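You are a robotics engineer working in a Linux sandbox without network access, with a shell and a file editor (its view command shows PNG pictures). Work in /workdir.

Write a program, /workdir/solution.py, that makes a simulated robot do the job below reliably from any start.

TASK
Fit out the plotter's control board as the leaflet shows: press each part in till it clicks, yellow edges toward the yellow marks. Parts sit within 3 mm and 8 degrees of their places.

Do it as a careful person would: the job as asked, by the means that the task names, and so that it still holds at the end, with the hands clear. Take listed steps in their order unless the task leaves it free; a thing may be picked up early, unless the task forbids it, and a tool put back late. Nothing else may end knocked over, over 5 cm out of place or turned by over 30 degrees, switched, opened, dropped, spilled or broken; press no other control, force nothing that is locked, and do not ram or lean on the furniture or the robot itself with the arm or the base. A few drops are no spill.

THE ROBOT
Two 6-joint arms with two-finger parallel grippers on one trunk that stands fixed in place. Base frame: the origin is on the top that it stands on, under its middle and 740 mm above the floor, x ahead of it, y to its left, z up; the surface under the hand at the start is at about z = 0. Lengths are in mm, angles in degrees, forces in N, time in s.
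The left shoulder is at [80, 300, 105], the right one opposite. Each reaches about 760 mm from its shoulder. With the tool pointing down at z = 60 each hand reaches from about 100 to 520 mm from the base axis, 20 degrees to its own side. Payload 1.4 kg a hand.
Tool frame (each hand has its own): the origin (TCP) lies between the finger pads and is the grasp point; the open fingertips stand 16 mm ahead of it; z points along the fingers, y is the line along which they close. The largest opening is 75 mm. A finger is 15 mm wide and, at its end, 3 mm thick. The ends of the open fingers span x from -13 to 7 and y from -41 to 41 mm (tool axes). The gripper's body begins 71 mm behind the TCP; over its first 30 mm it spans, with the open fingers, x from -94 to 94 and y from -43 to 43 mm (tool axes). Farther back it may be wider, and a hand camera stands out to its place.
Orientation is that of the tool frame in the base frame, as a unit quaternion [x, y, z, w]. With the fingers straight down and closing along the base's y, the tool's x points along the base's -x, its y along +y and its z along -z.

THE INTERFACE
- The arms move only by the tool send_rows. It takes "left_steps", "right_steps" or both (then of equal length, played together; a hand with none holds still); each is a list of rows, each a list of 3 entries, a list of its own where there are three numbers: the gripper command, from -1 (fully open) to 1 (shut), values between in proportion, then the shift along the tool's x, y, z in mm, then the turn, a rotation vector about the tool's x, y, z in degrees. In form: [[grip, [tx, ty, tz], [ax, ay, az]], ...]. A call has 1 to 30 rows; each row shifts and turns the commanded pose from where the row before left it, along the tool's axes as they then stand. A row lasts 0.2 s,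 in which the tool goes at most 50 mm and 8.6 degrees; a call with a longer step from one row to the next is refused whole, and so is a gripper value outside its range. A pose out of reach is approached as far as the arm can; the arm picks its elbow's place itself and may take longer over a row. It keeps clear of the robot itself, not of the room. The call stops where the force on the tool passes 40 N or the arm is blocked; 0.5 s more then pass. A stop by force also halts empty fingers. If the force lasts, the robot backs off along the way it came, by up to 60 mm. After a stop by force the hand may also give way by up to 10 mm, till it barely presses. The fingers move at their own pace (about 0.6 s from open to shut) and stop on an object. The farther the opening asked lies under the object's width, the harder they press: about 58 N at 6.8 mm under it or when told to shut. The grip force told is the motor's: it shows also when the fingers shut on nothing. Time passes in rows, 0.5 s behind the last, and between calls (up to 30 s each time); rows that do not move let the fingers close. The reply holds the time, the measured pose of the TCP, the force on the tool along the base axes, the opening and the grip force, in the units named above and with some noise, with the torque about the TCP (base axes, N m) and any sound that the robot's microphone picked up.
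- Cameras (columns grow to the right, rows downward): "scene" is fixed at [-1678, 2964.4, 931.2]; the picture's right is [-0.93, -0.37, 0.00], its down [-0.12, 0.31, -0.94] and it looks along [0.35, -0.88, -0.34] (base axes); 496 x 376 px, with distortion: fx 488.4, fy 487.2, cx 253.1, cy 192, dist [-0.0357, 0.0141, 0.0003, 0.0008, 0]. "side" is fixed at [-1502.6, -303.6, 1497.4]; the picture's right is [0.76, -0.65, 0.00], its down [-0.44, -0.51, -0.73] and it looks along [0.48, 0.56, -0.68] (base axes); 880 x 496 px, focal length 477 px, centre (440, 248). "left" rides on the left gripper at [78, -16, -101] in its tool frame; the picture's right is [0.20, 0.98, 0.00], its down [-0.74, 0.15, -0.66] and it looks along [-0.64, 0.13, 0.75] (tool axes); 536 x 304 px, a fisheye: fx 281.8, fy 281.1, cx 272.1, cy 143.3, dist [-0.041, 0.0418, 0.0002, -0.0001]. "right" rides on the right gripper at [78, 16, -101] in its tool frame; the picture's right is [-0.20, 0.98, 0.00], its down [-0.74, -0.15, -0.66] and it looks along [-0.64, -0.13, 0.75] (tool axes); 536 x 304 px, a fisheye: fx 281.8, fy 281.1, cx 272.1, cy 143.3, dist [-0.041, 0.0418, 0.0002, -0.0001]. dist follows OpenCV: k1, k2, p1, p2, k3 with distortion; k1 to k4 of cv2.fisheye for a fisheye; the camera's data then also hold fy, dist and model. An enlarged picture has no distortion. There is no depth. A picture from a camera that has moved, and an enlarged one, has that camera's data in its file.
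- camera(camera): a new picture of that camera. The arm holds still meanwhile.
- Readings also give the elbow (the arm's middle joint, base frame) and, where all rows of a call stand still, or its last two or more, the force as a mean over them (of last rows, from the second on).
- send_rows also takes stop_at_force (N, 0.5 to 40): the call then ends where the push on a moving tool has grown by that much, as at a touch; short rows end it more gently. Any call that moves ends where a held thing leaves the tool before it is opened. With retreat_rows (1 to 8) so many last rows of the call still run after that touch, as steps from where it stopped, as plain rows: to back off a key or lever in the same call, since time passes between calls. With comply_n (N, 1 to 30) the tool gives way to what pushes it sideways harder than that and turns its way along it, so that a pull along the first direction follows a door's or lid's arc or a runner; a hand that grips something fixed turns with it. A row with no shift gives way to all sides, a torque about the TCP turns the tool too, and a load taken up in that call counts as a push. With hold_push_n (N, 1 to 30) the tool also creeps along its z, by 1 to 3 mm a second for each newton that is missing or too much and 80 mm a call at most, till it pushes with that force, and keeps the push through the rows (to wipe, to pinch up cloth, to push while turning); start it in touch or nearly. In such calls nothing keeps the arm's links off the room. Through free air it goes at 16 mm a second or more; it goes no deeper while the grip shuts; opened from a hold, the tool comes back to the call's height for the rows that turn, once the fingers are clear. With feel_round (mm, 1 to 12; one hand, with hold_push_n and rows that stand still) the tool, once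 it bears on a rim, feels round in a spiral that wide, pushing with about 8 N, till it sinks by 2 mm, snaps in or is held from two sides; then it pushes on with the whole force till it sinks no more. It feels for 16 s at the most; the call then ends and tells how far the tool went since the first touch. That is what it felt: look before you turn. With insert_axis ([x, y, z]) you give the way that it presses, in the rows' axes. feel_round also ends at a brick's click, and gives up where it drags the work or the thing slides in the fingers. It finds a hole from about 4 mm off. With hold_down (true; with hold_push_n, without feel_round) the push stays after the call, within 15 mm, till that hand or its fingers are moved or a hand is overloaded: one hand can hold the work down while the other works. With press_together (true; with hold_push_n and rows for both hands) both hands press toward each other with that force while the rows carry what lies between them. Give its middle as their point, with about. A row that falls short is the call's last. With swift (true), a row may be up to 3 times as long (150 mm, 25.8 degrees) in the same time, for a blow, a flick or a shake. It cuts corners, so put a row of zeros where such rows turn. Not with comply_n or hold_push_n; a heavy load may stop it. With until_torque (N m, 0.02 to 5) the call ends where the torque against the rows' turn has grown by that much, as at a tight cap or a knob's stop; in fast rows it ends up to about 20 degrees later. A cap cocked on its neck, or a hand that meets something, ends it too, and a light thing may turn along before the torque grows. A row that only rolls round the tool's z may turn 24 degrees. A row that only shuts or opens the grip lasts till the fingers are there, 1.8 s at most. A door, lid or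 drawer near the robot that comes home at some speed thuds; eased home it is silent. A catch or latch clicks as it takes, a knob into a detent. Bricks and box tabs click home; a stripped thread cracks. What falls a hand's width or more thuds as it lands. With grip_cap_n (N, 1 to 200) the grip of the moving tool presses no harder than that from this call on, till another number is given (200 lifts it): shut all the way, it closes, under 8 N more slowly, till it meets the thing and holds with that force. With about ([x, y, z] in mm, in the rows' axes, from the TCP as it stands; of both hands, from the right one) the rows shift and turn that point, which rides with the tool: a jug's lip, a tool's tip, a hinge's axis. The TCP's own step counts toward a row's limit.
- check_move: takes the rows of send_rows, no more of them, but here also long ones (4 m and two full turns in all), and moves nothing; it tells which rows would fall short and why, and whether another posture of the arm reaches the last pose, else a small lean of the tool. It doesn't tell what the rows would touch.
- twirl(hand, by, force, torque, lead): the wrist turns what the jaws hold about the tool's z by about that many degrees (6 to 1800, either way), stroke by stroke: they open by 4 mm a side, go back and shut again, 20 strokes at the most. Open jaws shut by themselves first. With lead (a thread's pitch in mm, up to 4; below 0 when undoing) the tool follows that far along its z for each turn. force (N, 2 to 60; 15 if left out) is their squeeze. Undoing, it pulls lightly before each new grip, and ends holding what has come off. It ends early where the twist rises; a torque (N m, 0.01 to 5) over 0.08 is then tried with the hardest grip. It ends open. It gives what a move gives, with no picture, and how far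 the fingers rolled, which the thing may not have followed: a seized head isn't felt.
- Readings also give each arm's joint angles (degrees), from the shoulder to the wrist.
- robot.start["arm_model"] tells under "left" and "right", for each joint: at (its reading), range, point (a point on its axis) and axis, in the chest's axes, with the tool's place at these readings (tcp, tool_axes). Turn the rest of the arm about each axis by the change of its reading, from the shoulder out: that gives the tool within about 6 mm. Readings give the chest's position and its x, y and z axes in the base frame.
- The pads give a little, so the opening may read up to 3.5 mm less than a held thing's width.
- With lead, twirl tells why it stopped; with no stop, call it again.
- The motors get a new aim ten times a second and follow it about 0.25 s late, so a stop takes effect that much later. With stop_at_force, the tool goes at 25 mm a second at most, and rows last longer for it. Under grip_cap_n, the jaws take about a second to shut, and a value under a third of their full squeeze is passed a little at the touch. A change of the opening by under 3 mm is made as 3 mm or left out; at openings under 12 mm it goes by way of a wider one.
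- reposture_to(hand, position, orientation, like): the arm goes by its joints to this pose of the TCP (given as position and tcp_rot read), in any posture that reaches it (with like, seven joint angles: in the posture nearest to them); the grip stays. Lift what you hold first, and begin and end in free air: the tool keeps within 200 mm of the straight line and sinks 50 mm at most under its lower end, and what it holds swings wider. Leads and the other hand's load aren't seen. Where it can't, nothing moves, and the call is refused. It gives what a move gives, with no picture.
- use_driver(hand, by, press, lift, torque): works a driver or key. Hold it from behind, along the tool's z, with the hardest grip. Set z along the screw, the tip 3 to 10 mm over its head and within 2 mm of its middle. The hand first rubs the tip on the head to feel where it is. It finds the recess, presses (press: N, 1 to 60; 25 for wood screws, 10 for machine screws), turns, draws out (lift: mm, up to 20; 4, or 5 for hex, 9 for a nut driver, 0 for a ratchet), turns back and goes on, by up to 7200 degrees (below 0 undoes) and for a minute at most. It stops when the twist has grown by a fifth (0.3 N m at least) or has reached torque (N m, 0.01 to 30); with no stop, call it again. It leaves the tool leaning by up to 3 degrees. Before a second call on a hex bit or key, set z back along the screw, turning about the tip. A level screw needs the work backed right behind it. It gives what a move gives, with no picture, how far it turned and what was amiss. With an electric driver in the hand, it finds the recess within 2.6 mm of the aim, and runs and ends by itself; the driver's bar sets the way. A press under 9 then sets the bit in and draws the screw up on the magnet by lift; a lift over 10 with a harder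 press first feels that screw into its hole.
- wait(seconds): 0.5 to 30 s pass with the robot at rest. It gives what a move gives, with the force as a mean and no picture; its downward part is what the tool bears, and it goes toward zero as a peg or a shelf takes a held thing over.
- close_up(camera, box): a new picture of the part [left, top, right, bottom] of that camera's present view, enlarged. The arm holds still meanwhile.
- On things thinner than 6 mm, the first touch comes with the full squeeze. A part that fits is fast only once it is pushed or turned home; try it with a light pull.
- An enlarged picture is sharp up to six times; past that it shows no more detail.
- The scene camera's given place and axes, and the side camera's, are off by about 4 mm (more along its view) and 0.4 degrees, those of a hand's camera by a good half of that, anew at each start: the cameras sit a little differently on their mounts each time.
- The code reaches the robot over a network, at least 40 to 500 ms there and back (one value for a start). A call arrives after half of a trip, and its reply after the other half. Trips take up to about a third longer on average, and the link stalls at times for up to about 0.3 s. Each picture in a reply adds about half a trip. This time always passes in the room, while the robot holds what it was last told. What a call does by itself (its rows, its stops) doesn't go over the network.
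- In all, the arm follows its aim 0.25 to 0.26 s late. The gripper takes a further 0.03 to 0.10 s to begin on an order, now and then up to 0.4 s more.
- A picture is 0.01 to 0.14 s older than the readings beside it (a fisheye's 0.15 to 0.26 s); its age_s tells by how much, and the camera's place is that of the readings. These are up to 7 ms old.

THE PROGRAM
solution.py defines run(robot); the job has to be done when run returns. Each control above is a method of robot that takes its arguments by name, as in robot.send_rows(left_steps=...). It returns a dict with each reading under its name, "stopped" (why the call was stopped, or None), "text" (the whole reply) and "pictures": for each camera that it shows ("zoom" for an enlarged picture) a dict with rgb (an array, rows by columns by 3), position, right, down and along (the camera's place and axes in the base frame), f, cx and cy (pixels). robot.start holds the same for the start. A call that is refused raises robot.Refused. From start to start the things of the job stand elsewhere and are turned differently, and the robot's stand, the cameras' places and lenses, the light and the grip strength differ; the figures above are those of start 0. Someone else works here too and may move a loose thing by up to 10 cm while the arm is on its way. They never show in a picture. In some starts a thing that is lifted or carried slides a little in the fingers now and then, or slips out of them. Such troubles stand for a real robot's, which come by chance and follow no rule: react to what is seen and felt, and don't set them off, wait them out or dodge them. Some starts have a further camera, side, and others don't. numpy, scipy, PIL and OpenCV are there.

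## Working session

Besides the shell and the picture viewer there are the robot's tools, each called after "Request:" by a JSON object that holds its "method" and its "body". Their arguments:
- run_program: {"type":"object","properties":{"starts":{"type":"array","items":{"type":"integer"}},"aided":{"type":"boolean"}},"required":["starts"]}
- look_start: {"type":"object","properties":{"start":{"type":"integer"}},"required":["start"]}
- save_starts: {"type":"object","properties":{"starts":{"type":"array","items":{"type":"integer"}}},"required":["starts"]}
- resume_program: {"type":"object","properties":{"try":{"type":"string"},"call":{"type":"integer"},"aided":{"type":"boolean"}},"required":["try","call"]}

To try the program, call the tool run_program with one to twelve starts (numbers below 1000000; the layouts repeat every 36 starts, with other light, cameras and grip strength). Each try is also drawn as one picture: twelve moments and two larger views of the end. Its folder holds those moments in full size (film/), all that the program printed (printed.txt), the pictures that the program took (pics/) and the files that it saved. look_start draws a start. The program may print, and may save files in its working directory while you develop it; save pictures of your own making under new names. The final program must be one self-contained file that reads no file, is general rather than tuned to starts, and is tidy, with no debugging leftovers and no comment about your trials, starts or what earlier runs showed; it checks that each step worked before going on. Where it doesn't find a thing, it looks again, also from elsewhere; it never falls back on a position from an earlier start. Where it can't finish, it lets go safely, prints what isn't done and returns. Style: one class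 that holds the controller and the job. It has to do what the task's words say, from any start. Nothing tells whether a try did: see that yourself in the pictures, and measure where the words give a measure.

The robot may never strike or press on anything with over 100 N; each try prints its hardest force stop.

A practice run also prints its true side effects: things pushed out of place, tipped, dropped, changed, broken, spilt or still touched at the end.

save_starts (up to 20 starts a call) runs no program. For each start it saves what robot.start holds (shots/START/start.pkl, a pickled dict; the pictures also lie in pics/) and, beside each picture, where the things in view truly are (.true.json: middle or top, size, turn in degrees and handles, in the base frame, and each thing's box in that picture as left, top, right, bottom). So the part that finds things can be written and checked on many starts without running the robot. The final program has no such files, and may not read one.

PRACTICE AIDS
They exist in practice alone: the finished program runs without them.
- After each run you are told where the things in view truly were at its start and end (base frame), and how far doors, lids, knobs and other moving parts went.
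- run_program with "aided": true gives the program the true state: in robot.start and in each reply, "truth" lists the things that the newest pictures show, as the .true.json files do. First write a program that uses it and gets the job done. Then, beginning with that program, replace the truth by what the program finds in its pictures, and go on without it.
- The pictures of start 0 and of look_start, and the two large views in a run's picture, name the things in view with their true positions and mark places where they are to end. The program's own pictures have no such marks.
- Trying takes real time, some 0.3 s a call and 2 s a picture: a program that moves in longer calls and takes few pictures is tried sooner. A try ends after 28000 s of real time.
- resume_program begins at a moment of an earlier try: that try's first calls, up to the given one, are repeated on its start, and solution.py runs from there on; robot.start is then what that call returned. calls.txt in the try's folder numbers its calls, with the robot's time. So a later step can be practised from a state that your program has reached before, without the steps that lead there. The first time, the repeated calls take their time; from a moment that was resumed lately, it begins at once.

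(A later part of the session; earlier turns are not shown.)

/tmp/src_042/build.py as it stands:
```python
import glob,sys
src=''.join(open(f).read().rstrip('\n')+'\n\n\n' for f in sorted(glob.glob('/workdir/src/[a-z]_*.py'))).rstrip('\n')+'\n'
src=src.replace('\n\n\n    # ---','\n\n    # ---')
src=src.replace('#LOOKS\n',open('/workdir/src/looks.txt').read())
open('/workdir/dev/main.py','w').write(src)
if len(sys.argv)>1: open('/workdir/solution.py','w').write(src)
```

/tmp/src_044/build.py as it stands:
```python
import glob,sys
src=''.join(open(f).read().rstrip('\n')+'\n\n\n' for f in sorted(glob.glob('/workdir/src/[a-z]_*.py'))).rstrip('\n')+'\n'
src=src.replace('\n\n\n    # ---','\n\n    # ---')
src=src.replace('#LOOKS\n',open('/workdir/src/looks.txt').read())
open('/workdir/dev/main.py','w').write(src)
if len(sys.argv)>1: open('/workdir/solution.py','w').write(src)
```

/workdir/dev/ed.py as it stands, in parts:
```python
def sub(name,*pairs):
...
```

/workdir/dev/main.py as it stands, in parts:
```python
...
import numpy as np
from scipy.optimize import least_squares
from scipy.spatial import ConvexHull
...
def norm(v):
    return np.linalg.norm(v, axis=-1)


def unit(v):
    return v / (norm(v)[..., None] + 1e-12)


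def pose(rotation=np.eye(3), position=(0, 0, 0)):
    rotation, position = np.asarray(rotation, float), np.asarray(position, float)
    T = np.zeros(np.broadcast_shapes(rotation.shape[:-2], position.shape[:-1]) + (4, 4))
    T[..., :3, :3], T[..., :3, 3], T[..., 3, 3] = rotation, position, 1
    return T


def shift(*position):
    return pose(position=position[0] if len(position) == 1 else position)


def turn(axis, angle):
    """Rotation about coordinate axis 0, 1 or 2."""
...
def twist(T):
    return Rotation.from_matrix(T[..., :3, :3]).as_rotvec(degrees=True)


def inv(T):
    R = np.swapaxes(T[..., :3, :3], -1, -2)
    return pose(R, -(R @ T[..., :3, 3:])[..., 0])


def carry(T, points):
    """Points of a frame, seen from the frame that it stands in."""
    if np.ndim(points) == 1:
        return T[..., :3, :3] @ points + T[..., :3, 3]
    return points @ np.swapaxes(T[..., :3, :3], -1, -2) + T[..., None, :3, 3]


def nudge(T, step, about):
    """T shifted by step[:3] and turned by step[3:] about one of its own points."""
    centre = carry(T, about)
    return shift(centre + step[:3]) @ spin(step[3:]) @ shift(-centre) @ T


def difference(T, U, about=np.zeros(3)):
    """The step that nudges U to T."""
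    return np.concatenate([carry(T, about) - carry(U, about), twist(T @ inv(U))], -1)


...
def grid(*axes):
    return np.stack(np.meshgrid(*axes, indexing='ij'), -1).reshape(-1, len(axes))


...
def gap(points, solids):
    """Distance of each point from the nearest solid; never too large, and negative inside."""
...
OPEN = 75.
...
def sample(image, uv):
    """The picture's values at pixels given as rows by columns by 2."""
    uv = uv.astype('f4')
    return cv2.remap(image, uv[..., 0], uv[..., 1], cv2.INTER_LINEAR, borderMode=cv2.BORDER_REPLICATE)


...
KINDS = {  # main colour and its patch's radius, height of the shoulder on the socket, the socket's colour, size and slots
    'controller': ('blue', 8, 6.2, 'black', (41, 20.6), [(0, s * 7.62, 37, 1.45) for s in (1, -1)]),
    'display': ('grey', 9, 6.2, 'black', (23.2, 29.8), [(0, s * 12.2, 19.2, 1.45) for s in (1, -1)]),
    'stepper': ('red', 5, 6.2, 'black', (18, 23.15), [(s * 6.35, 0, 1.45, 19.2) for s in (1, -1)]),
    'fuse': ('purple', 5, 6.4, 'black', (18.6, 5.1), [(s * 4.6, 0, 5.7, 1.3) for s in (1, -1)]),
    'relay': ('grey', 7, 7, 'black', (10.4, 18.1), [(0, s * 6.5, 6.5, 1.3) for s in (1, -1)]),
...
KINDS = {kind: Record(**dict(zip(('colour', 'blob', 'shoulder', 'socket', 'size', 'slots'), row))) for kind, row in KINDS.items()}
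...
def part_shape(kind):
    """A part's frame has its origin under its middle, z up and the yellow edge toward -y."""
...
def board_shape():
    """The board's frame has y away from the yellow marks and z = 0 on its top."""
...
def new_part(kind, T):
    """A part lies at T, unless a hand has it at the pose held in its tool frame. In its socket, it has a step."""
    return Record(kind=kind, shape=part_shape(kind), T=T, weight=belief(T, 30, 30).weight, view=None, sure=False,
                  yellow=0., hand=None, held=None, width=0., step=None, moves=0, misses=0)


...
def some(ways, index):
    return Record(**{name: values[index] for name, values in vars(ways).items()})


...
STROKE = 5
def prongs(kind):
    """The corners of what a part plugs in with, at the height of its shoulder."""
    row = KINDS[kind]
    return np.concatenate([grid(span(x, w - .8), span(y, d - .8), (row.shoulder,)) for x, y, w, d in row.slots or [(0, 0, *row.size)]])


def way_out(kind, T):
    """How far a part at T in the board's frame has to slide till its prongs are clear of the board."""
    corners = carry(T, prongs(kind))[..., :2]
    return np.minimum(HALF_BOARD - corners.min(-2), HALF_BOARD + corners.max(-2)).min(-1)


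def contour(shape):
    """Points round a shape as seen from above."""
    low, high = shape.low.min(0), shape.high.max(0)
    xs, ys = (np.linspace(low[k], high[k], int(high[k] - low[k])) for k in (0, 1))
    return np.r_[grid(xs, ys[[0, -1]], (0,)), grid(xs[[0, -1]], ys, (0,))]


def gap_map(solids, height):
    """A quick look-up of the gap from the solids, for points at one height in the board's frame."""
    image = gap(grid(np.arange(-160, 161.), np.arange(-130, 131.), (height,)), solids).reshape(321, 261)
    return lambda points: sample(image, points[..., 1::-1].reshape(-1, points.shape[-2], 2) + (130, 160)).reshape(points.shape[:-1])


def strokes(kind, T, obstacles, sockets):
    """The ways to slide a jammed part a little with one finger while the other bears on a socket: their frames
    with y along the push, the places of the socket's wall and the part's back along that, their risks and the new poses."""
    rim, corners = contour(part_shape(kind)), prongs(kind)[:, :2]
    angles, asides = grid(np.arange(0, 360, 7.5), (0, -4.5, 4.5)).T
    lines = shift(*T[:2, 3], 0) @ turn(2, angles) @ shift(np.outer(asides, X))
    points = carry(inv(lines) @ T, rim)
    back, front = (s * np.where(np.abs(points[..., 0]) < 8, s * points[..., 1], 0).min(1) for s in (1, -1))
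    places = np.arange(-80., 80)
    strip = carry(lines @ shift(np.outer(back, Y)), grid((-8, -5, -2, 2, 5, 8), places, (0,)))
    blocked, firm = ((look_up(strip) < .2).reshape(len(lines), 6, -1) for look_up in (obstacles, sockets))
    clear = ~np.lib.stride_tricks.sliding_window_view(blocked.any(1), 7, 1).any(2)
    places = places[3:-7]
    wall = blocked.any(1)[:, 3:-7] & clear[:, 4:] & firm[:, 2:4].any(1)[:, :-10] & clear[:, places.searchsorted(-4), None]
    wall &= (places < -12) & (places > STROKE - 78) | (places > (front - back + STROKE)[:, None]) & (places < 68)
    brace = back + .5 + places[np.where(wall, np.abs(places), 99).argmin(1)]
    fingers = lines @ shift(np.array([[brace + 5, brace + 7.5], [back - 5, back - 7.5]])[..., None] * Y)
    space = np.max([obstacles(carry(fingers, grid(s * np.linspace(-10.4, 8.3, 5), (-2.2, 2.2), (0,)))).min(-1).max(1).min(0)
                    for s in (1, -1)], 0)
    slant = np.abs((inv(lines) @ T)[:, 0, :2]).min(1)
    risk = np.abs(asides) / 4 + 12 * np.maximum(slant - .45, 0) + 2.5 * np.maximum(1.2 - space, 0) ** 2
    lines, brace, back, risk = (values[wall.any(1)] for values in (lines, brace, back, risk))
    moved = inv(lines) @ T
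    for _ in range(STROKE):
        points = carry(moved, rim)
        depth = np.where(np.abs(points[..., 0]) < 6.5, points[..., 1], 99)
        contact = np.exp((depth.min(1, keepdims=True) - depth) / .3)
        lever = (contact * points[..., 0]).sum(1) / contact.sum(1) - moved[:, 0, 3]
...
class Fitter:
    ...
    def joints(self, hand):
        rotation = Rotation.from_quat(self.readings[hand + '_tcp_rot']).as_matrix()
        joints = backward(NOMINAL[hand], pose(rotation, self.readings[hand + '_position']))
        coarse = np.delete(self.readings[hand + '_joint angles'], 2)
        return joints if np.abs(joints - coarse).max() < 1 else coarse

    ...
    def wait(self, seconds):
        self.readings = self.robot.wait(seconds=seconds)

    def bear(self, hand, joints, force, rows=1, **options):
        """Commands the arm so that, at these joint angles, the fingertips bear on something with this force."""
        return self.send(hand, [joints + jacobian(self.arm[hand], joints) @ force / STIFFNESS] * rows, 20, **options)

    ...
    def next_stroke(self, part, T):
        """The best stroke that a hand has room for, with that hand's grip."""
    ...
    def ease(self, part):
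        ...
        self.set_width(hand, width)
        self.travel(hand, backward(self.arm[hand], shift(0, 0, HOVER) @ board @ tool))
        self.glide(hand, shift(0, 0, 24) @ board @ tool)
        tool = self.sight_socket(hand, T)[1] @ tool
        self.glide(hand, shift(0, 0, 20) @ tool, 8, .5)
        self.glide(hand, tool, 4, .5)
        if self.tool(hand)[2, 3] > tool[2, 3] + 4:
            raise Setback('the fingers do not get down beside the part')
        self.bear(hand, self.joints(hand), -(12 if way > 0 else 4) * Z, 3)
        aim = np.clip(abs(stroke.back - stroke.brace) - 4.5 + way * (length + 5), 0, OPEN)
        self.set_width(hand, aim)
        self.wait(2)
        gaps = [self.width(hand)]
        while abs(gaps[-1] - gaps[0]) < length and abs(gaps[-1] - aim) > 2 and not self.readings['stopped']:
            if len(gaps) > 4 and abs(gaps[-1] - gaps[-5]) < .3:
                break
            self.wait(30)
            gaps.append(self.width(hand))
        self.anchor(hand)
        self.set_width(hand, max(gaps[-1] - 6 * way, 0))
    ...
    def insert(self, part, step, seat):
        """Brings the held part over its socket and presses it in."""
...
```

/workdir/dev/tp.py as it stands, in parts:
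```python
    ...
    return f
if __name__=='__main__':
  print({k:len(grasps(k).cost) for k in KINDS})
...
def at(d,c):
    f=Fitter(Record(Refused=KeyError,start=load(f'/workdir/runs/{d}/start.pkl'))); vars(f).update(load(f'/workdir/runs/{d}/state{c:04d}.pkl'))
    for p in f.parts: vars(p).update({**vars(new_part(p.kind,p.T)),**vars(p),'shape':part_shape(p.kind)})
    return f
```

```bash
cd /workdir/dev; python3 - <<'E'
from ed import sub
sub('a_geom.py',"from scipy.optimize import","from scipy.ndimage import map_coordinates\nfrom scipy.optimize import")
sub('i_jam.py',
 ("def contour(shape):",None),
'''def contour(shape):
    """Points round a shape as seen from above."""
    low, high = shape.low.min(0), shape.high.max(0)
    xs, ys = (np.linspace(low[k], high[k], int(high[k] - low[k])) for k in (0, 1))
    return np.r_[grid(xs, ys[[0, -1]], (0,)), grid(xs[[0, -1]], ys, (0,))]


def gap_map(solids, height):
    """The gap from the solids at each millimetre of the board's frame, at one height."""
    return gap(grid(np.arange(-160, 162.), np.arange(-130, 132.), (height,)), solids).reshape(322, 262)


def look_up(image, points):
    return sample(image, points[..., 1::-1].reshape(-1, points.shape[-2], 2) + (130, 160)).reshape(points.shape[:-1])


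def tightness(space):
    return np.maximum(2 - space, 0) ** 2.5 / 5


def ways_left(kind, obstacles):
    """A look-up of how far a part still has to slide and turn from some poses. Tight places count as longer."""
    shape, places, turns = part_shape(kind), grid(np.arange(-160, 162., 2), np.arange(-130, 132., 2), (0,)), turn(2, np.arange(0, 180, 7.5))
    covered = (np.abs(carry(inv(turns), grid(*[np.arange(-30, 31.)] * 2, (0,)))) <= shape.high.max(0)).all(2).astype('u1')
    space = np.array([cv2.erode(obstacles, cover.reshape(61, 61)).reshape(161, 2, 131, 2).max((1, 3)) for cover in covered])
    left = np.array([999 * (way_out(kind, shift(places) @ T) > 0) for T in turns], 'f4').reshape(space.shape)
    moves = [(step, np.float32(norm(step * (.12 * shape.radius, 2, 2))) * (1 + tightness(space)))
             for step in grid(*[(-1, 0, 1)] * 3) if 0 < np.abs(step) @ (2, 1, 1) <= 2]
    for _ in range(90):
        for step, length in moves:
            np.minimum(left, np.roll(left, step, (0, 1, 2)) + length, out=left)
    return lambda poses: map_coordinates(left, [twist(poses)[:, 2] / 7.5, *((poses[:, :2, 3] + (159.5, 129.5)) / 2).T], order=1, mode='grid-wrap')


def strokes(kind, T, obstacles, sockets):
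    """The ways to slide a jammed part a little with one finger while the other bears on a socket: their frames
    with y along the push, the places of the socket's wall and the part's back along that, and their risks."""
    angles, asides = grid(np.arange(0, 360, 7.5), (0, -4.5, 4.5, -11, 11, -17, 17)).T
    lines = shift(*T[:2, 3], 0) @ turn(2, angles) @ shift(np.outer(asides, X))
    points = carry(inv(lines) @ T, contour(part_shape(kind)))
    back, front = (s * np.where(np.abs(points[..., 0]) < 8, s * points[..., 1], 99).min(1) for s in (1, -1))
    free = look_up(obstacles, carry(lines @ shift(np.outer(back, Y)), grid((-7, -3.5, 0, 3.5, 7), (-7, -4, -1, 2), (0,)))).min(1) > .2
    k = np.nonzero(free & (np.abs(points[..., 0]).min(1) < 1))[0]
    if len(k):
        lines, asides, back, front, places = lines[k], asides[k], back[k], front[k], np.arange(-80., 80)
        strip = carry(lines @ shift(np.outer(back, Y)), grid((-8, -5, -2, 2, 5, 8), places, (0,)))
        blocked, firm = ((look_up(image, strip) < .2).reshape(len(lines), 6, -1) for image in (obstacles, sockets))
        clear, places = ~np.lib.stride_tricks.sliding_window_view(blocked.any(1), 7, 1).any(2), places[3:-7]
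        wall = blocked.any(1)[:, 3:-7] & clear[:, 4:] & firm[:, 2:4].any(1)[:, :-10]
        wall &= (places < -12) & (places > STROKE - 78) | (places > (front - back + STROKE)[:, None]) & (places < 68)
        brace = back + .5 + places[np.where(wall, np.abs(places), 99).argmin(1)]
        fingers = lines @ shift(np.array([[brace + 5, brace + 7.5], [back - 5, back - 7.5]])[..., None] * Y)
        space = np.max([look_up(obstacles, carry(fingers, grid(s * np.linspace(-10.4, 8.3, 5), (-2.2, 2.2), (0,)))).min(-1).max(1).min(0)
                        for s in (1, -1)], 0)
        slant = np.abs((inv(lines) @ T)[:, 0, :2]).min(1)
        risk = np.abs(asides) ** .5 / 2 + 12 * np.maximum(slant - .45, 0) + 2.5 * np.maximum(1.2 - space, 0) ** 2
        if wall.any():
            return some(Record(line=lines, brace=brace, back=back, risk=risk), wall.any(1))
    return None


def slid(kind, T, lines, obstacles):
    """Where strokes along some lines take a part, and by how much the obstacles hold it back."""
    rim, spread = contour(part_shape(kind)), max((prongs(kind)[:, :2] ** 2).sum(1).mean(), 100)

    def pushed(poses, point, direction, distance):
        lever = np.cross(point - poses[:, :3, 3], direction)[:, 2]
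        distance = distance / (1 + lever ** 2 / spread)
        return (shift(poses[:, :3, 3] + distance[:, None] * direction) @ turn(2, np.degrees(distance * lever / spread))
                @ pose(poses[:, :3, :3]))

    poses, hindrance = np.array([T] * len(lines)), 0
    for _ in range(STROKE):
        points = carry(inv(lines) @ poses, rim)
        depth = np.where(np.abs(points[..., 0]) < 6.5, points[..., 1], 99)
        contact = np.exp((depth.min(1, keepdims=True) - depth) / .3)
        poses = pushed(poses, lines[:, :3, 3] + lines[:, :3, 0] * np.average(points[..., 0], 1, contact)[:, None], lines[:, :3, 1], 1)
        for _ in range(2):
            points = carry(poses, rim)
            point = points[np.arange(len(points)), look_up(obstacles, points).argmin(1)]
            gaps = look_up(obstacles, point[:, None] + [0 * X, X, Y, Z, -X, -Y, -Z])
            depth = np.maximum(-gaps[:, 0], 0)
            poses, hindrance = pushed(poses, point, unit(gaps[:, 1:4] - gaps[:, 4:]), depth), hindrance + depth
    return poses, hindrance + STROKE * tightness(look_up(obstacles, carry(poses, rim)).min(1))


def likeness(lines, others):
    """For each stroke, roughly how many of some others are the same."""
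    change = lines[:, None] - others
    return np.exp(-.5 * (norm(change[..., :2, 3]) / 2) ** 2 - .5 * (norm(change[..., :2, 1]) / .2) ** 2).sum(1)


def first_strokes(kind, T, solids, tried):
    """Yields strokes that begin a short way to the board's edge, the best first, and at last those that only lead some way there.
    Strokes that were tried count as longer."""
    board, obstacles = board_shape(), gap_map(solids, 2.4)
    tall = (board.high[:, 2] > 7) & (board.low[:, 2] == 0) & (board.axis < 0)
    sockets, remaining = gap_map([*map(cuboid, board.low[tall], board.high[tall])], 3), ways_left(kind, obstacles)
    queue, known, dead_ends, count = [(0, 0, 0, T, None)], set(), [], itertools.count(1)
    while queue and len(dead_ends) < 2500:
        outlook, cost, _, T, first = heapq.heappop(queue)
        key = (*np.round(T[:2, 3] / 2.5), round(twist(T)[2] % 180 / 10))
        if first and way_out(kind, T) < 0:
            yield first
            queue, known = [entry for entry in queue if entry[4] is not first], set()
            heapq.heapify(queue)
        elif key not in known:
            known.add(key)
            dead_ends += [(outlook - cost / 2, first)] if first else []
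            options = strokes(kind, T, obstacles, sockets)
            if options:
                options.end, hindrance = slid(kind, T, options.line, obstacles)
                costs = (cost + STROKE + np.minimum(way_out(kind, options.end), 0) + options.risk + 2 * hindrance
                         + 12 * likeness(options.line, tried))
                for k, outlook in enumerate(costs + 2 * remaining(options.end)):
                    heapq.heappush(queue, (outlook, costs[k], next(count), options.end[k], first or some(options, k)))
    yield from {id(first): first for _, first in sorted(dead_ends, key=lambda entry: entry[0])}.values()
''')
sub('p_stuck.py',
 ("        self.bear(hand, self.joints(hand), -(12 if","        self.wait(2)"),
'''        joints, force = self.joints(hand), -(15 if way > 0 else 5) * Z
        aim = np.clip(abs(stroke.back - stroke.brace) - 4.5 + way * (length + 5), 0, OPEN)
        self.bear(hand, joints, .8 * force, 3)
        self.grip[hand] = float(1 - 2 * aim / OPEN)
        self.bear(hand, joints, force)
''')
E
cd ..; python3 src/build.py; cd dev; cat > /tmp/js.py <<'E'
import sys; sys.path.insert(0,'/workdir/dev')
from tp import *
import main
def PT(x,y,a): return shift(x,y,0)@turn(2,a)
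def st(T): return '(%.0f %.0f %.0f)'%(*T[:2,3],twist(T)[2])
f=at('044_start25',341); f.parts=[]
ob=gap_map(board_shape().solids,2.4)
def sim(kind,T,seed,verbose=False,limit=60):
    rng=np.random.default_rng(seed); f.strokes=np.zeros((0,4,4)); p=new_part(kind,f.board@T); f.parts=[p]; path=[st(T)]; t=time.process_time(); dist=0; fails=0
    for n in range(limit):
        if way_out(kind,T)<1.5: return True,n,dist,path,time.process_time()-t
        E=T@PT(*rng.normal(0,(.4,.4,1.))); p.T=f.board@E@shift(0,0,-.8-KINDS[kind].shoulder)
        try: s,hand,tool,w=f.next_stroke(p,E)
        except Setback:
            fails+=1; path.append('X')
            if fails>3: break
            continue
        line=s.line@PT(rng.normal(0,1.2),0,rng.normal(0,3))
        U,h=slid(kind,T,line[None],ob); U=U[0]; sp=look_up(ob,carry(U,contour(part_shape(kind)))[None]).min()
        hind=h[0]-STROKE*tightness(sp)
        share=np.clip(1-hind/3,0,1)*(rng.random()>.1)   # friction on walls, slips
        d=difference(U,T)*share; d[5]*=np.exp(rng.normal(0,.3)); d[:2]+=share*rng.normal(0,.5)*line[:2,0]
        T=nudge(T,d,np.zeros(3)); dist+=norm(d[:2])
        for _ in range(6):
            pts=carry(T,contour(part_shape(kind))); g=look_up(ob,pts[None])[0]; q=pts[g.argmin()]
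            if g.min()>-.1: break
            gs=look_up(ob,(q+np.array([X,Y,Z,-X,-Y,-Z]))[None])[0]; T=shift(-g.min()*unit(gs[:3]-gs[3:]))@T
        path.append(st(T)+('' if share>.5 else '!'))
    return False,n,dist,path,time.process_time()-t
if __name__=='__main__':
    for a in sys.argv[1:]:
        kind,x,y,r,seed=a.split(','); ok,n,dist,path,t=sim(kind.replace('_',' '),PT(float(x),float(y),float(r)),int(seed))
        print(a,ok,n,'%.0f mm cpu %.0f'%(dist,t),' '.join(path),flush=True)
E
(timeout 400 python3 /tmp/js.py controller,-64,24,-30,0 > /tmp/o1.txt 2>&1 &  timeout 400 python3 /tmp/js.py motor_plug,3,-15,169,0 controller,-75.6,35.1,-7,0 > /tmp/o2.txt 2>&1; wait); cat /tmp/o1.txt /tmp/o2.txt
```

```text
Traceback (most recent call last):
  File "/tmp/js.py", line 6, in <module>
    f=at('044_start25',341); f.parts=[]
  File "/workdir/dev/tp.py", line 20, in at
    f=Fitter(Record(Refused=KeyError,start=load(f'/workdir/runs/{d}/start.pkl'))); vars(f).update(load(f'/workdir/runs/{d}/state{c:04d}.pkl'))
                                                                                                  ~~~~^^^^^^^^^^^^^^^^^^^^^^^^^^^^^^^^^^^^^^^
  File "/workdir/dev/dv.py", line 7, in load
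    v=load_(f)
  File "/workdir/dev/show.py", line 2, in load
    def load(f): return pickle.load(open(f,'rb'))
                                    ~~~~^^^^^^^^
FileNotFoundError: [Errno 2] No such file or directory: '/workdir/runs/044_start25/state0341.pkl'
Traceback (most recent call last):
  File "/tmp/js.py", line 6, in <module>
    f=at('044_start25',341); f.parts=[]
  File "/workdir/dev/tp.py", line 20, in at
    f=Fitter(Record(Refused=KeyError,start=load(f'/workdir/runs/{d}/start.pkl'))); vars(f).update(load(f'/workdir/runs/{d}/state{c:04d}.pkl'))
                                                                                                  ~~~~^^^^^^^^^^^^^^^^^^^^^^^^^^^^^^^^^^^^^^^
  File "/workdir/dev/dv.py", line 7, in load
    v=load_(f)
  File "/workdir/dev/show.py", line 2, in load
    def load(f): return pickle.load(open(f,'rb'))
                                    ~~~~^^^^^^^^
FileNotFoundError: [Errno 2] No such file or directory: '/workdir/runs/044_start25/state0341.pkl'
```

```bash
cd /workdir; ls; ls src dev; wc -l src/*.py; cat /tmp/js.py; ls runs/044_start25/state* | head -400 | tail -5
```

```text
dev
pics
runs
shots
solution.py
src
start0
dev:
P.pkl
__pycache__
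adopt.py
an1.py
an2.py
an3.py
an4.py
an5.py
an6.py
board.pkl
board2.pkl
boardobs.pkl
bundle.py
byname.py
calib.py
colfit.py
colours.py
crop.py
dry.py
dv.py
ed.py
ex.py
exp_insert.py
exp_stroke.py
exp_stuck.py
faces.py
fit_controller.pkl
fit_display.pkl
fit_fuse.pkl
fit_knob.pkl
fit_motor.pkl
fit_power.pkl
fit_relay.pkl
fit_stepper.pkl
fitb3.py
fitb4.py
fitboard.py
fitboard2.py
fitp2.py
fitparts.py
full.py
harness.py
holderobs.pkl
ins.py
kin.py
label.py
labels.pkl
labels2.pkl
main.py
mounts.pkl
mv.py
pairs.py
parts0.py
parts1.py
rect.py
run_full.py
run_steps.py
run_survey.py
samples.pkl
search0.py
show.py
singles.py
states
stiff.py
sum.py
survey_sel.py
sv.py
t1.py
t10.py
t11.py
t12.py
t2.py
t3.py
t4.py
t5.py
t6.py
t7.py
t8.py
t9.py
tj.py
tp.py
tp2.py
tp3.py
truths.pkl
vis0.py

src:
a_geom.py
b_shape.py
build.py
c_view.py
d_seeing.py
e_things.py
g_search.py
h_grasp.py
i_jam.py
looks.txt
m_arm.py
n_look.py
o_survey.py
p_parts.py
p_stuck.py
q_fit.py
z_run.py
   290 src/a_geom.py
   100 src/b_shape.py
     6 src/build.py
    37 src/c_view.py
   196 src/d_seeing.py
   155 src/e_things.py
   222 src/g_search.py
   112 src/h_grasp.py
   135 src/i_jam.py
   233 src/m_arm.py
   141 src/n_look.py
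   207 src/o_survey.py
   297 src/p_parts.py
   113 src/p_stuck.py
   244 src/q_fit.py
     2 src/z_run.py
  2490 total
import sys; sys.path.insert(0,'/workdir/dev')
from tp import *
import main
def PT(x,y,a): return shift(x,y,0)@turn(2,a)
def st(T): return '(%.0f %.0f %.0f)'%(*T[:2,3],twist(T)[2])
f=at('044_start25',341); f.parts=[]
ob=gap_map(board_shape().solids,2.4)
def sim(kind,T,seed,verbose=False,limit=60):
    rng=np.random.default_rng(seed); f.strokes=np.zeros((0,4,4)); p=new_part(kind,f.board@T); f.parts=[p]; path=[st(T)]; t=time.process_time(); dist=0; fails=0
    for n in range(limit):
        if way_out(kind,T)<1.5: return True,n,dist,path,time.process_time()-t
        E=T@PT(*rng.normal(0,(.4,.4,1.))); p.T=f.board@E@shift(0,0,-.8-KINDS[kind].shoulder)
        try: s,hand,tool,w=f.next_stroke(p,E)
        except Setback:
            fails+=1; path.append('X')
            if fails>3: break
            continue
        line=s.line@PT(rng.normal(0,1.2),0,rng.normal(0,3))
        U,h=slid(kind,T,line[None],ob); U=U[0]; sp=look_up(ob,carry(U,contour(part_shape(kind)))[None]).min()
        hind=h[0]-STROKE*tightness(sp)
        share=np.clip(1-hind/3,0,1)*(rng.random()>.1)   # friction on walls, slips
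        d=difference(U,T)*share; d[5]*=np.exp(rng.normal(0,.3)); d[:2]+=share*rng.normal(0,.5)*line[:2,0]
        T=nudge(T,d,np.zeros(3)); dist+=norm(d[:2])
        for _ in range(6):
            pts=carry(T,contour(part_shape(kind))); g=look_up(ob,pts[None])[0]; q=pts[g.argmin()]
            if g.min()>-.1: break
            gs=look_up(ob,(q+np.array([X,Y,Z,-X,-Y,-Z]))[None])[0]; T=shift(-g.min()*unit(gs[:3]-gs[3:]))@T
        path.append(st(T)+('' if share>.5 else '!'))
    return False,n,dist,path,time.process_time()-t
if __name__=='__main__':
    for a in sys.argv[1:]:
        kind,x,y,r,seed=a.split(','); ok,n,dist,path,t=sim(kind.replace('_',' '),PT(float(x),float(y),float(r)),int(seed))
        print(a,ok,n,'%.0f mm cpu %.0f'%(dist,t),' '.join(path),flush=True)
runs/044_start25/state1334.pkl
runs/044_start25/state1353.pkl
runs/044_start25/state1383.pkl
runs/044_start25/state1417.pkl
runs/044_start25/state1435.pkl
```

```bash
cd /workdir; cat src/i_jam.py; cat src/p_stuck.py
```

```text
# ---------------------------------------------------------------- parts whose prongs are jammed through the board

HALF_BOARD = np.array([112.5, 75])
STROKE = 5


def prongs(kind):
    """The corners of what a part plugs in with, at the height of its shoulder."""
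    row = KINDS[kind]
    return np.concatenate([grid(span(x, w - .8), span(y, d - .8), (row.shoulder,)) for x, y, w, d in row.slots or [(0, 0, *row.size)]])


def way_out(kind, T):
    """How far a part at T in the board's frame has to slide till its prongs are clear of the board."""
    corners = carry(T, prongs(kind))[..., :2]
    return np.minimum(HALF_BOARD - corners.min(-2), HALF_BOARD + corners.max(-2)).min(-1)


def contour(shape):
    """Points round a shape as seen from above."""
    low, high = shape.low.min(0), shape.high.max(0)
    xs, ys = (np.linspace(low[k], high[k], int(high[k] - low[k])) for k in (0, 1))
    return np.r_[grid(xs, ys[[0, -1]], (0,)), grid(xs[[0, -1]], ys, (0,))]


def gap_map(solids, height):
    """The gap from the solids at each millimetre of the board's frame, at one height."""
    return gap(grid(np.arange(-160, 162.), np.arange(-130, 132.), (height,)), solids).reshape(322, 262)


def look_up(image, points):
    return sample(image, points[..., 1::-1].reshape(-1, points.shape[-2], 2) + (130, 160)).reshape(points.shape[:-1])


def tightness(space):
    return np.maximum(2 - space, 0) ** 2.5 / 5


def ways_left(kind, obstacles):
    """A look-up of how far a part still has to slide and turn from some poses. Tight places count as longer."""
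    shape, places, turns = part_shape(kind), grid(np.arange(-160, 162., 2), np.arange(-130, 132., 2), (0,)), turn(2, np.arange(0, 180, 7.5))
    covered = (np.abs(carry(inv(turns), grid(*[np.arange(-30, 31.)] * 2, (0,)))) <= shape.high.max(0)).all(2).astype('u1')
    space = np.array([cv2.erode(obstacles, cover.reshape(61, 61)).reshape(161, 2, 131, 2).max((1, 3)) for cover in covered])
    left = np.array([999 * (way_out(kind, shift(places) @ T) > 0) for T in turns], 'f4').reshape(space.shape)
    moves = [(step, np.float32(norm(step * (.12 * shape.radius, 2, 2))) * (1 + tightness(space)))
             for step in grid(*[(-1, 0, 1)] * 3) if 0 < np.abs(step) @ (2, 1, 1) <= 2]
    for _ in range(90):
        for step, length in moves:
            np.minimum(left, np.roll(left, step, (0, 1, 2)) + length, out=left)
    return lambda poses: map_coordinates(left, [twist(poses)[:, 2] / 7.5, *((poses[:, :2, 3] + (159.5, 129.5)) / 2).T], order=1, mode='grid-wrap')


def strokes(kind, T, obstacles, sockets):
    """The ways to slide a jammed part a little with one finger while the other bears on a socket: their frames
    with y along the push, the places of the socket's wall and the part's back along that, and their risks."""
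    angles, asides = grid(np.arange(0, 360, 7.5), (0, -4.5, 4.5, -11, 11, -17, 17)).T
    lines = shift(*T[:2, 3], 0) @ turn(2, angles) @ shift(np.outer(asides, X))
    points = carry(inv(lines) @ T, contour(part_shape(kind)))
    back, front = (s * np.where(np.abs(points[..., 0]) < 8, s * points[..., 1], 99).min(1) for s in (1, -1))
    free = look_up(obstacles, carry(lines @ shift(np.outer(back, Y)), grid((-7, -3.5, 0, 3.5, 7), (-7, -4, -1, 2), (0,)))).min(1) > .2
    k = np.nonzero(free & (np.abs(points[..., 0]).min(1) < 1))[0]
    if len(k):
        lines, asides, back, front, places = lines[k], asides[k], back[k], front[k], np.arange(-80., 80)
        strip = carry(lines @ shift(np.outer(back, Y)), grid((-8, -5, -2, 2, 5, 8), places, (0,)))
        blocked, firm = ((look_up(image, strip) < .2).reshape(len(lines), 6, -1) for image in (obstacles, sockets))
        clear, places = ~np.lib.stride_tricks.sliding_window_view(blocked.any(1), 7, 1).any(2), places[3:-7]
        wall = blocked.any(1)[:, 3:-7] & clear[:, 4:] & firm[:, 2:4].any(1)[:, :-10]
        wall &= (places < -12) & (places > STROKE - 78) | (places > (front - back + STROKE)[:, None]) & (places < 68)
        brace = back + .5 + places[np.where(wall, np.abs(places), 99).argmin(1)]
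        fingers = lines @ shift(np.array([[brace + 5, brace + 7.5], [back - 5, back - 7.5]])[..., None] * Y)
        space = np.max([look_up(obstacles, carry(fingers, grid(s * np.linspace(-10.4, 8.3, 5), (-2.2, 2.2), (0,)))).min(-1).max(1).min(0)
                        for s in (1, -1)], 0)
        slant = np.abs((inv(lines) @ T)[:, 0, :2]).min(1)
        risk = np.abs(asides) ** .5 / 2 + 12 * np.maximum(slant - .45, 0) + 2.5 * np.maximum(1.2 - space, 0) ** 2
        if wall.any():
            return some(Record(line=lines, brace=brace, back=back, risk=risk), wall.any(1))
    return None


def slid(kind, T, lines, obstacles):
    """Where strokes along some lines take a part, and by how much the obstacles hold it back."""
    rim, spread = contour(part_shape(kind)), max((prongs(kind)[:, :2] ** 2).sum(1).mean(), 100)

    def pushed(poses, point, direction, distance):
        lever = np.cross(point - poses[:, :3, 3], direction)[:, 2]
        distance = distance / (1 + lever ** 2 / spread)
        return (shift(poses[:, :3, 3] + distance[:, None] * direction) @ turn(2, np.degrees(distance * lever / spread))
                @ pose(poses[:, :3, :3]))

    poses, hindrance = np.array([T] * len(lines)), 0
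    for _ in range(STROKE):
        points = carry(inv(lines) @ poses, rim)
        depth = np.where(np.abs(points[..., 0]) < 6.5, points[..., 1], 99)
        contact = np.exp((depth.min(1, keepdims=True) - depth) / .3)
        poses = pushed(poses, lines[:, :3, 3] + lines[:, :3, 0] * np.average(points[..., 0], 1, contact)[:, None], lines[:, :3, 1], 1)
        for _ in range(2):
            points = carry(poses, rim)
            point = points[np.arange(len(points)), look_up(obstacles, points).argmin(1)]
            gaps = look_up(obstacles, point[:, None] + [0 * X, X, Y, Z, -X, -Y, -Z])
            depth = np.maximum(-gaps[:, 0], 0)
            poses, hindrance = pushed(poses, point, unit(gaps[:, 1:4] - gaps[:, 4:]), depth), hindrance + depth
    return poses, hindrance + STROKE * tightness(look_up(obstacles, carry(poses, rim)).min(1))


def likeness(lines, others):
    """For each stroke, roughly how many of some others are the same."""
    change = lines[:, None] - others
    return np.exp(-.5 * (norm(change[..., :2, 3]) / 2) ** 2 - .5 * (norm(change[..., :2, 1]) / .2) ** 2).sum(1)


def first_strokes(kind, T, solids, tried):
    """Yields strokes that begin a short way to the board's edge, the best first, and at last those that only lead some way there.
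    Strokes that were tried count as longer."""
    board, obstacles = board_shape(), gap_map(solids, 2.4)
    tall = (board.high[:, 2] > 7) & (board.low[:, 2] == 0) & (board.axis < 0)
    sockets, remaining = gap_map([*map(cuboid, board.low[tall], board.high[tall])], 3), ways_left(kind, obstacles)
    queue, known, dead_ends, count = [(0, 0, 0, T, None)], set(), [], itertools.count(1)
    while queue and len(dead_ends) < 2500:
        outlook, cost, _, T, first = heapq.heappop(queue)
        key = (*np.round(T[:2, 3] / 2.5), round(twist(T)[2] % 180 / 10))
        if first and way_out(kind, T) < 0:
            yield first
            queue, known = [entry for entry in queue if entry[4] is not first], set()
            heapq.heapify(queue)
        elif key not in known:
            known.add(key)
            dead_ends += [(outlook - cost / 2, first)] if first else []
            options = strokes(kind, T, obstacles, sockets)
            if options:
                options.end, hindrance = slid(kind, T, options.line, obstacles)
                costs = (cost + STROKE + np.minimum(way_out(kind, options.end), 0) + options.risk + 2 * hindrance
                         + 12 * likeness(options.line, tried))
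                for k, outlook in enumerate(costs + 2 * remaining(options.end)):
                    heapq.heappush(queue, (outlook, costs[k], next(count), options.end[k], first or some(options, k)))
    yield from {id(first): first for _, first in sorted(dead_ends, key=lambda entry: entry[0])}.values()
    # ------------------------------------------------------------ parts that are stuck

    def jammed(self, part):
        """Whether a loose part stands with its prongs through the board."""
        T = inv(self.board) @ part.T
        return T[2, 2] > .9 and T[2, 3] < -3 and way_out(part.kind, T) > -1 - 3 * (self.setbacks % 2) and part.kind != 'knob'

    def sight_jam(self, hand, part):
        """Finds a jammed part anew. Returns the board's place as this hand finds it, and the part's place on it."""
        T = inv(self.board) @ part.T
        view, board = self.sight_socket(hand, T)
        found = rated(part.shape, self.on_board(view, board, part), board @ T, 2.5, 4)
        part.sure = found.good
        if not found.good:
            raise Setback('the part is not where it was')
        sight, depth = carry(found.T, part.shape.centre) - view.eye[:3, 3], carry(inv(board) @ found.T, prongs(part.kind))[:, 2].min()
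        T = inv(board) @ shift(sight * (-.8 - depth) / sight[2]) @ found.T
        part.T = self.board @ T
        return board, shift(*T[:2, 3], 0) @ turn(2, twist(T)[2])

    def stroke_grip(self, stroke):
        """The hand, its pose in the board's frame and its opening for a stroke; None where neither hand has room."""
        rolls, brace_play, back_play = grid((0, 180), (0, 2.5), (0, 2.5)).T
        way, inset = np.sign(stroke.back - stroke.brace), 7.5 if stroke.brace < stroke.back else 2.5
        ends = np.array([stroke.brace + inset + brace_play, stroke.back - inset - back_play])
        tools = stroke.line @ shift(np.outer(ends.mean(0), Y) + (TIP + .8) * Z) @ turn(2, rolls) @ turn(0, 180) @ shift(1.5 * X)
        widths, options = np.clip(way * (ends[1] - ends[0]), 0, OPEN), []
        for hand in SIDE:
            joints = backward(self.arm[hand], np.array([shift(0, 0, rise) @ self.board @ tools for rise in (0, HOVER)]))
            reach, space = slack(self.arm[hand], joints).min(0), room(hand, shift(2.5 * Z) @ self.board @ tools, widths, self.things())
            cost = 60 / reach - 15 * np.minimum(space, 3) + self.effort(hand, joints[1]) + (brace_play + back_play) / 2
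            options += [(cost[k], hand, tools[k], widths[k]) for k in np.nonzero((reach > 2) & (space > -1.5))[0]]
        return min(options, key=lambda option: option[0])[1:] if options else None

    def next_stroke(self, part, T):
        """The best stroke that a hand has room for, with that hand's grip."""
        solids = np.r_[board_shape().solids, placed(inv(self.board), self.lying(part))]
        for stroke in first_strokes(part.kind, T, solids, self.strokes):
            self.strokes = np.r_[self.strokes, [stroke.line]]
            grip = self.stroke_grip(stroke)
            if grip:
                return stroke, *grip
        self.strokes = self.strokes[:0]
        raise Setback(f'the {part.kind} is jammed in the board')

    def ease(self, part):
        """Slides a jammed part a little toward the board's edge. It yields only slowly, to the fingers' steady force."""
        board, T = self.sight_jam(self.face(middle(part)), part)
        stroke, hand, tool, width = self.next_stroke(part, T)
        way, length = np.sign(stroke.back - stroke.brace), STROKE + 4 * (way_out(part.kind, stroke.end) < 3)
        self.park(OTHER[hand])
        self.set_width(hand, width)
        self.travel(hand, backward(self.arm[hand], shift(0, 0, HOVER) @ board @ tool))
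        self.glide(hand, shift(0, 0, 24) @ board @ tool)
        tool = self.sight_socket(hand, T)[1] @ tool
        self.glide(hand, shift(0, 0, 20) @ tool, 8, .5)
        self.glide(hand, tool, 4, .5)
        if self.tool(hand)[2, 3] > tool[2, 3] + 4:
            raise Setback('the fingers do not get down beside the part')
        joints, force = self.joints(hand), -(15 if way > 0 else 5) * Z
        aim = np.clip(abs(stroke.back - stroke.brace) - 4.5 + way * (length + 5), 0, OPEN)
        self.bear(hand, joints, .8 * force, 3)
        self.grip[hand] = float(1 - 2 * aim / OPEN)
        self.bear(hand, joints, force)
        self.wait(2)
        gaps = [self.width(hand)]
        while abs(gaps[-1] - gaps[0]) < length and abs(gaps[-1] - aim) > 2 and not self.readings['stopped']:
            if len(gaps) > 4 and abs(gaps[-1] - gaps[-5]) < .3:
                break
            self.wait(30)
            gaps.append(self.width(hand))
        self.anchor(hand)
        self.set_width(hand, max(gaps[-1] - 6 * way, 0))
        part.T, part.sure = shift(abs(gaps[-1] - gaps[0]) * (self.board @ stroke.line)[:3, 1]) @ part.T, abs(gaps[-1] - aim) > 2
        self.lift(hand, HOVER)
        if abs(gaps[-1] - gaps[0]) < 1.5:
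            raise Setback(f'the {part.kind} does not yield')
        self.setbacks = 0

    def holder_of(self, part):
        """The pose of the holder that an upright part has its prongs in, if any."""
        if part.T[2, 2] > .9 and 3 < part.T[2, 3] < 15.5 and part.kind != 'knob':
            return next((T for T in self.holders.values() if (np.abs(carry(inv(T), middle(part))[:2]) < (100, 72)).all()), None)

    def unnest(self, part):
        """Where a part that was just grasped has its prongs in a holder, draws it out while the other hand holds that down."""
        hand, other, joints, holder = part.hand, OTHER[part.hand], self.joints(part.hand), self.holder_of(part)
        if holder is None:
            return
        self.set_width(other, 0)
        spots = self.random.uniform((-80, -52, 5), (80, 52, 5), (6000, 3))
        k, tools, postures = self.pokes(other, carry(holder, spots), 55, self.things())
        offsets = (spots[k] - carry(inv(holder), middle(part)))[:, :2]
        lever = (((88, 60) - spots[k, :2] * np.sign(offsets)) / np.abs(offsets)).min(1)
        pushes = np.minimum(strength(self.arm[other], postures), 28)
        pulls = np.minimum(pushes * lever / (1 + lever), .7 * strength(self.arm[hand], joints)).clip(8, 18)
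        best, height = np.argmax(pushes * lever / (1 + lever)), self.tool(hand)[2, 3]
        self.descend(other, tools[best], 1.5)
        self.bear(other, self.joints(other), -pushes[best] * Z, 3)
        for count in range(1, 130):
            force = min(4 * count, pulls[best])
            if force > 4 * count - 4:
                self.bear(hand, joints, force * Z, 4)
            else:
                self.wait(30)
            free = self.tool(hand)[2, 3] - height > 5 + .3 * force
            if free:
                break
        self.bear(hand, self.joints(hand) if free else joints, np.zeros(3))
        self.bear(other, postures[best], np.zeros(3))
        self.lift(other, HOVER)
        if not free:
            raise Setback(f'the {part.kind} is jammed in its holder')
```

```bash
cd /workdir; nproc; free -g | head -2; ls runs/044_start25/state* | head -60 | xargs -n1 basename | tr '\n' ' '; cat dev/tp.py
```

```text
2
               total        used        free      shared  buff/cache   available
Mem:               3           0           3           0           0           3
state0105.pkl state0130.pkl state0165.pkl state0194.pkl state0222.pkl state0249.pkl state0280.pkl state0306.pkl state0339.pkl state0374.pkl state0409.pkl state0441.pkl state0469.pkl state0503.pkl state0535.pkl state0561.pkl state0602.pkl state0603.pkl state0604.pkl state0605.pkl state0606.pkl state0607.pkl state0608.pkl state0609.pkl state0610.pkl state0611.pkl state0612.pkl state0613.pkl state0614.pkl state0615.pkl state0616.pkl state0618.pkl state0636.pkl state0682.pkl state0701.pkl state0727.pkl state0786.pkl state0798.pkl state0826.pkl state0864.pkl state0885.pkl state0912.pkl state0942.pkl state0964.pkl state0997.pkl state0998.pkl state0999.pkl state1000.pkl state1001.pkl state1002.pkl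 state1003.pkl state1004.pkl state1005.pkl state1006.pkl state1007.pkl state1008.pkl state1009.pkl state1010.pkl state1011.pkl state1013.pkl from dv import *
up=lambda T:T[2,:3]
from harness import NAMES
def state(n):
    st=load(glob.glob(f'/workdir/runs/03[23]_start{n}/start.pkl')[0] if glob.glob(f'/workdir/runs/03[23]_start{n}/start.pkl') else sorted(glob.glob(f'/workdir/runs/02[4-9]_start{n}/start.pkl'))[-1])
    f=Fitter(Record(start=st,Refused=KeyError)); vars(f).update(load(f'/workdir/dev/states/{n}.pkl'))
    for p in f.parts: vars(p).update({**vars(new_part(p.kind,p.T)),**vars(p),'shape':part_shape(p.kind)})
    return f
if __name__=='__main__':
  print({k:len(grasps(k).cost) for k in KINDS})
  for n in map(int,sys.argv[1:]):
    f=state(n); out=[]; t=time.time(); f.parts_=list(f.parts)
    for step,(kind,x,y) in enumerate(STEPS):
        goals=f.board@seats_of(kind,x,y); ch=[p for p in f.loose() if p.kind==kind]
        if not ch: out.append(f'{kind[:4]}:none'); continue
        rel=f.relays(ch[0],goals); (c,h,w),p=min(((f.pickup(p,goals,rel),p) for p in ch),key=lambda a:a[0][0])
        out.append(f'{kind[:4]}:{c:.0f}'+(str(middle(p).round().astype(int).tolist())+'%.1f'%p.T[2,2] if c>80 else '')); p.T=goals[0]; p.step=step
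    print(n,' '.join(out),'%.0fs'%(time.time()-t),flush=True)
def at(d,c):
    f=Fitter(Record(Refused=KeyError,start=load(f'/workdir/runs/{d}/start.pkl'))); vars(f).update(load(f'/workdir/runs/{d}/state{c:04d}.pkl'))
    for p in f.parts: vars(p).update({**vars(new_part(p.kind,p.T)),**vars(p),'shape':part_shape(p.kind)})
    return f
```

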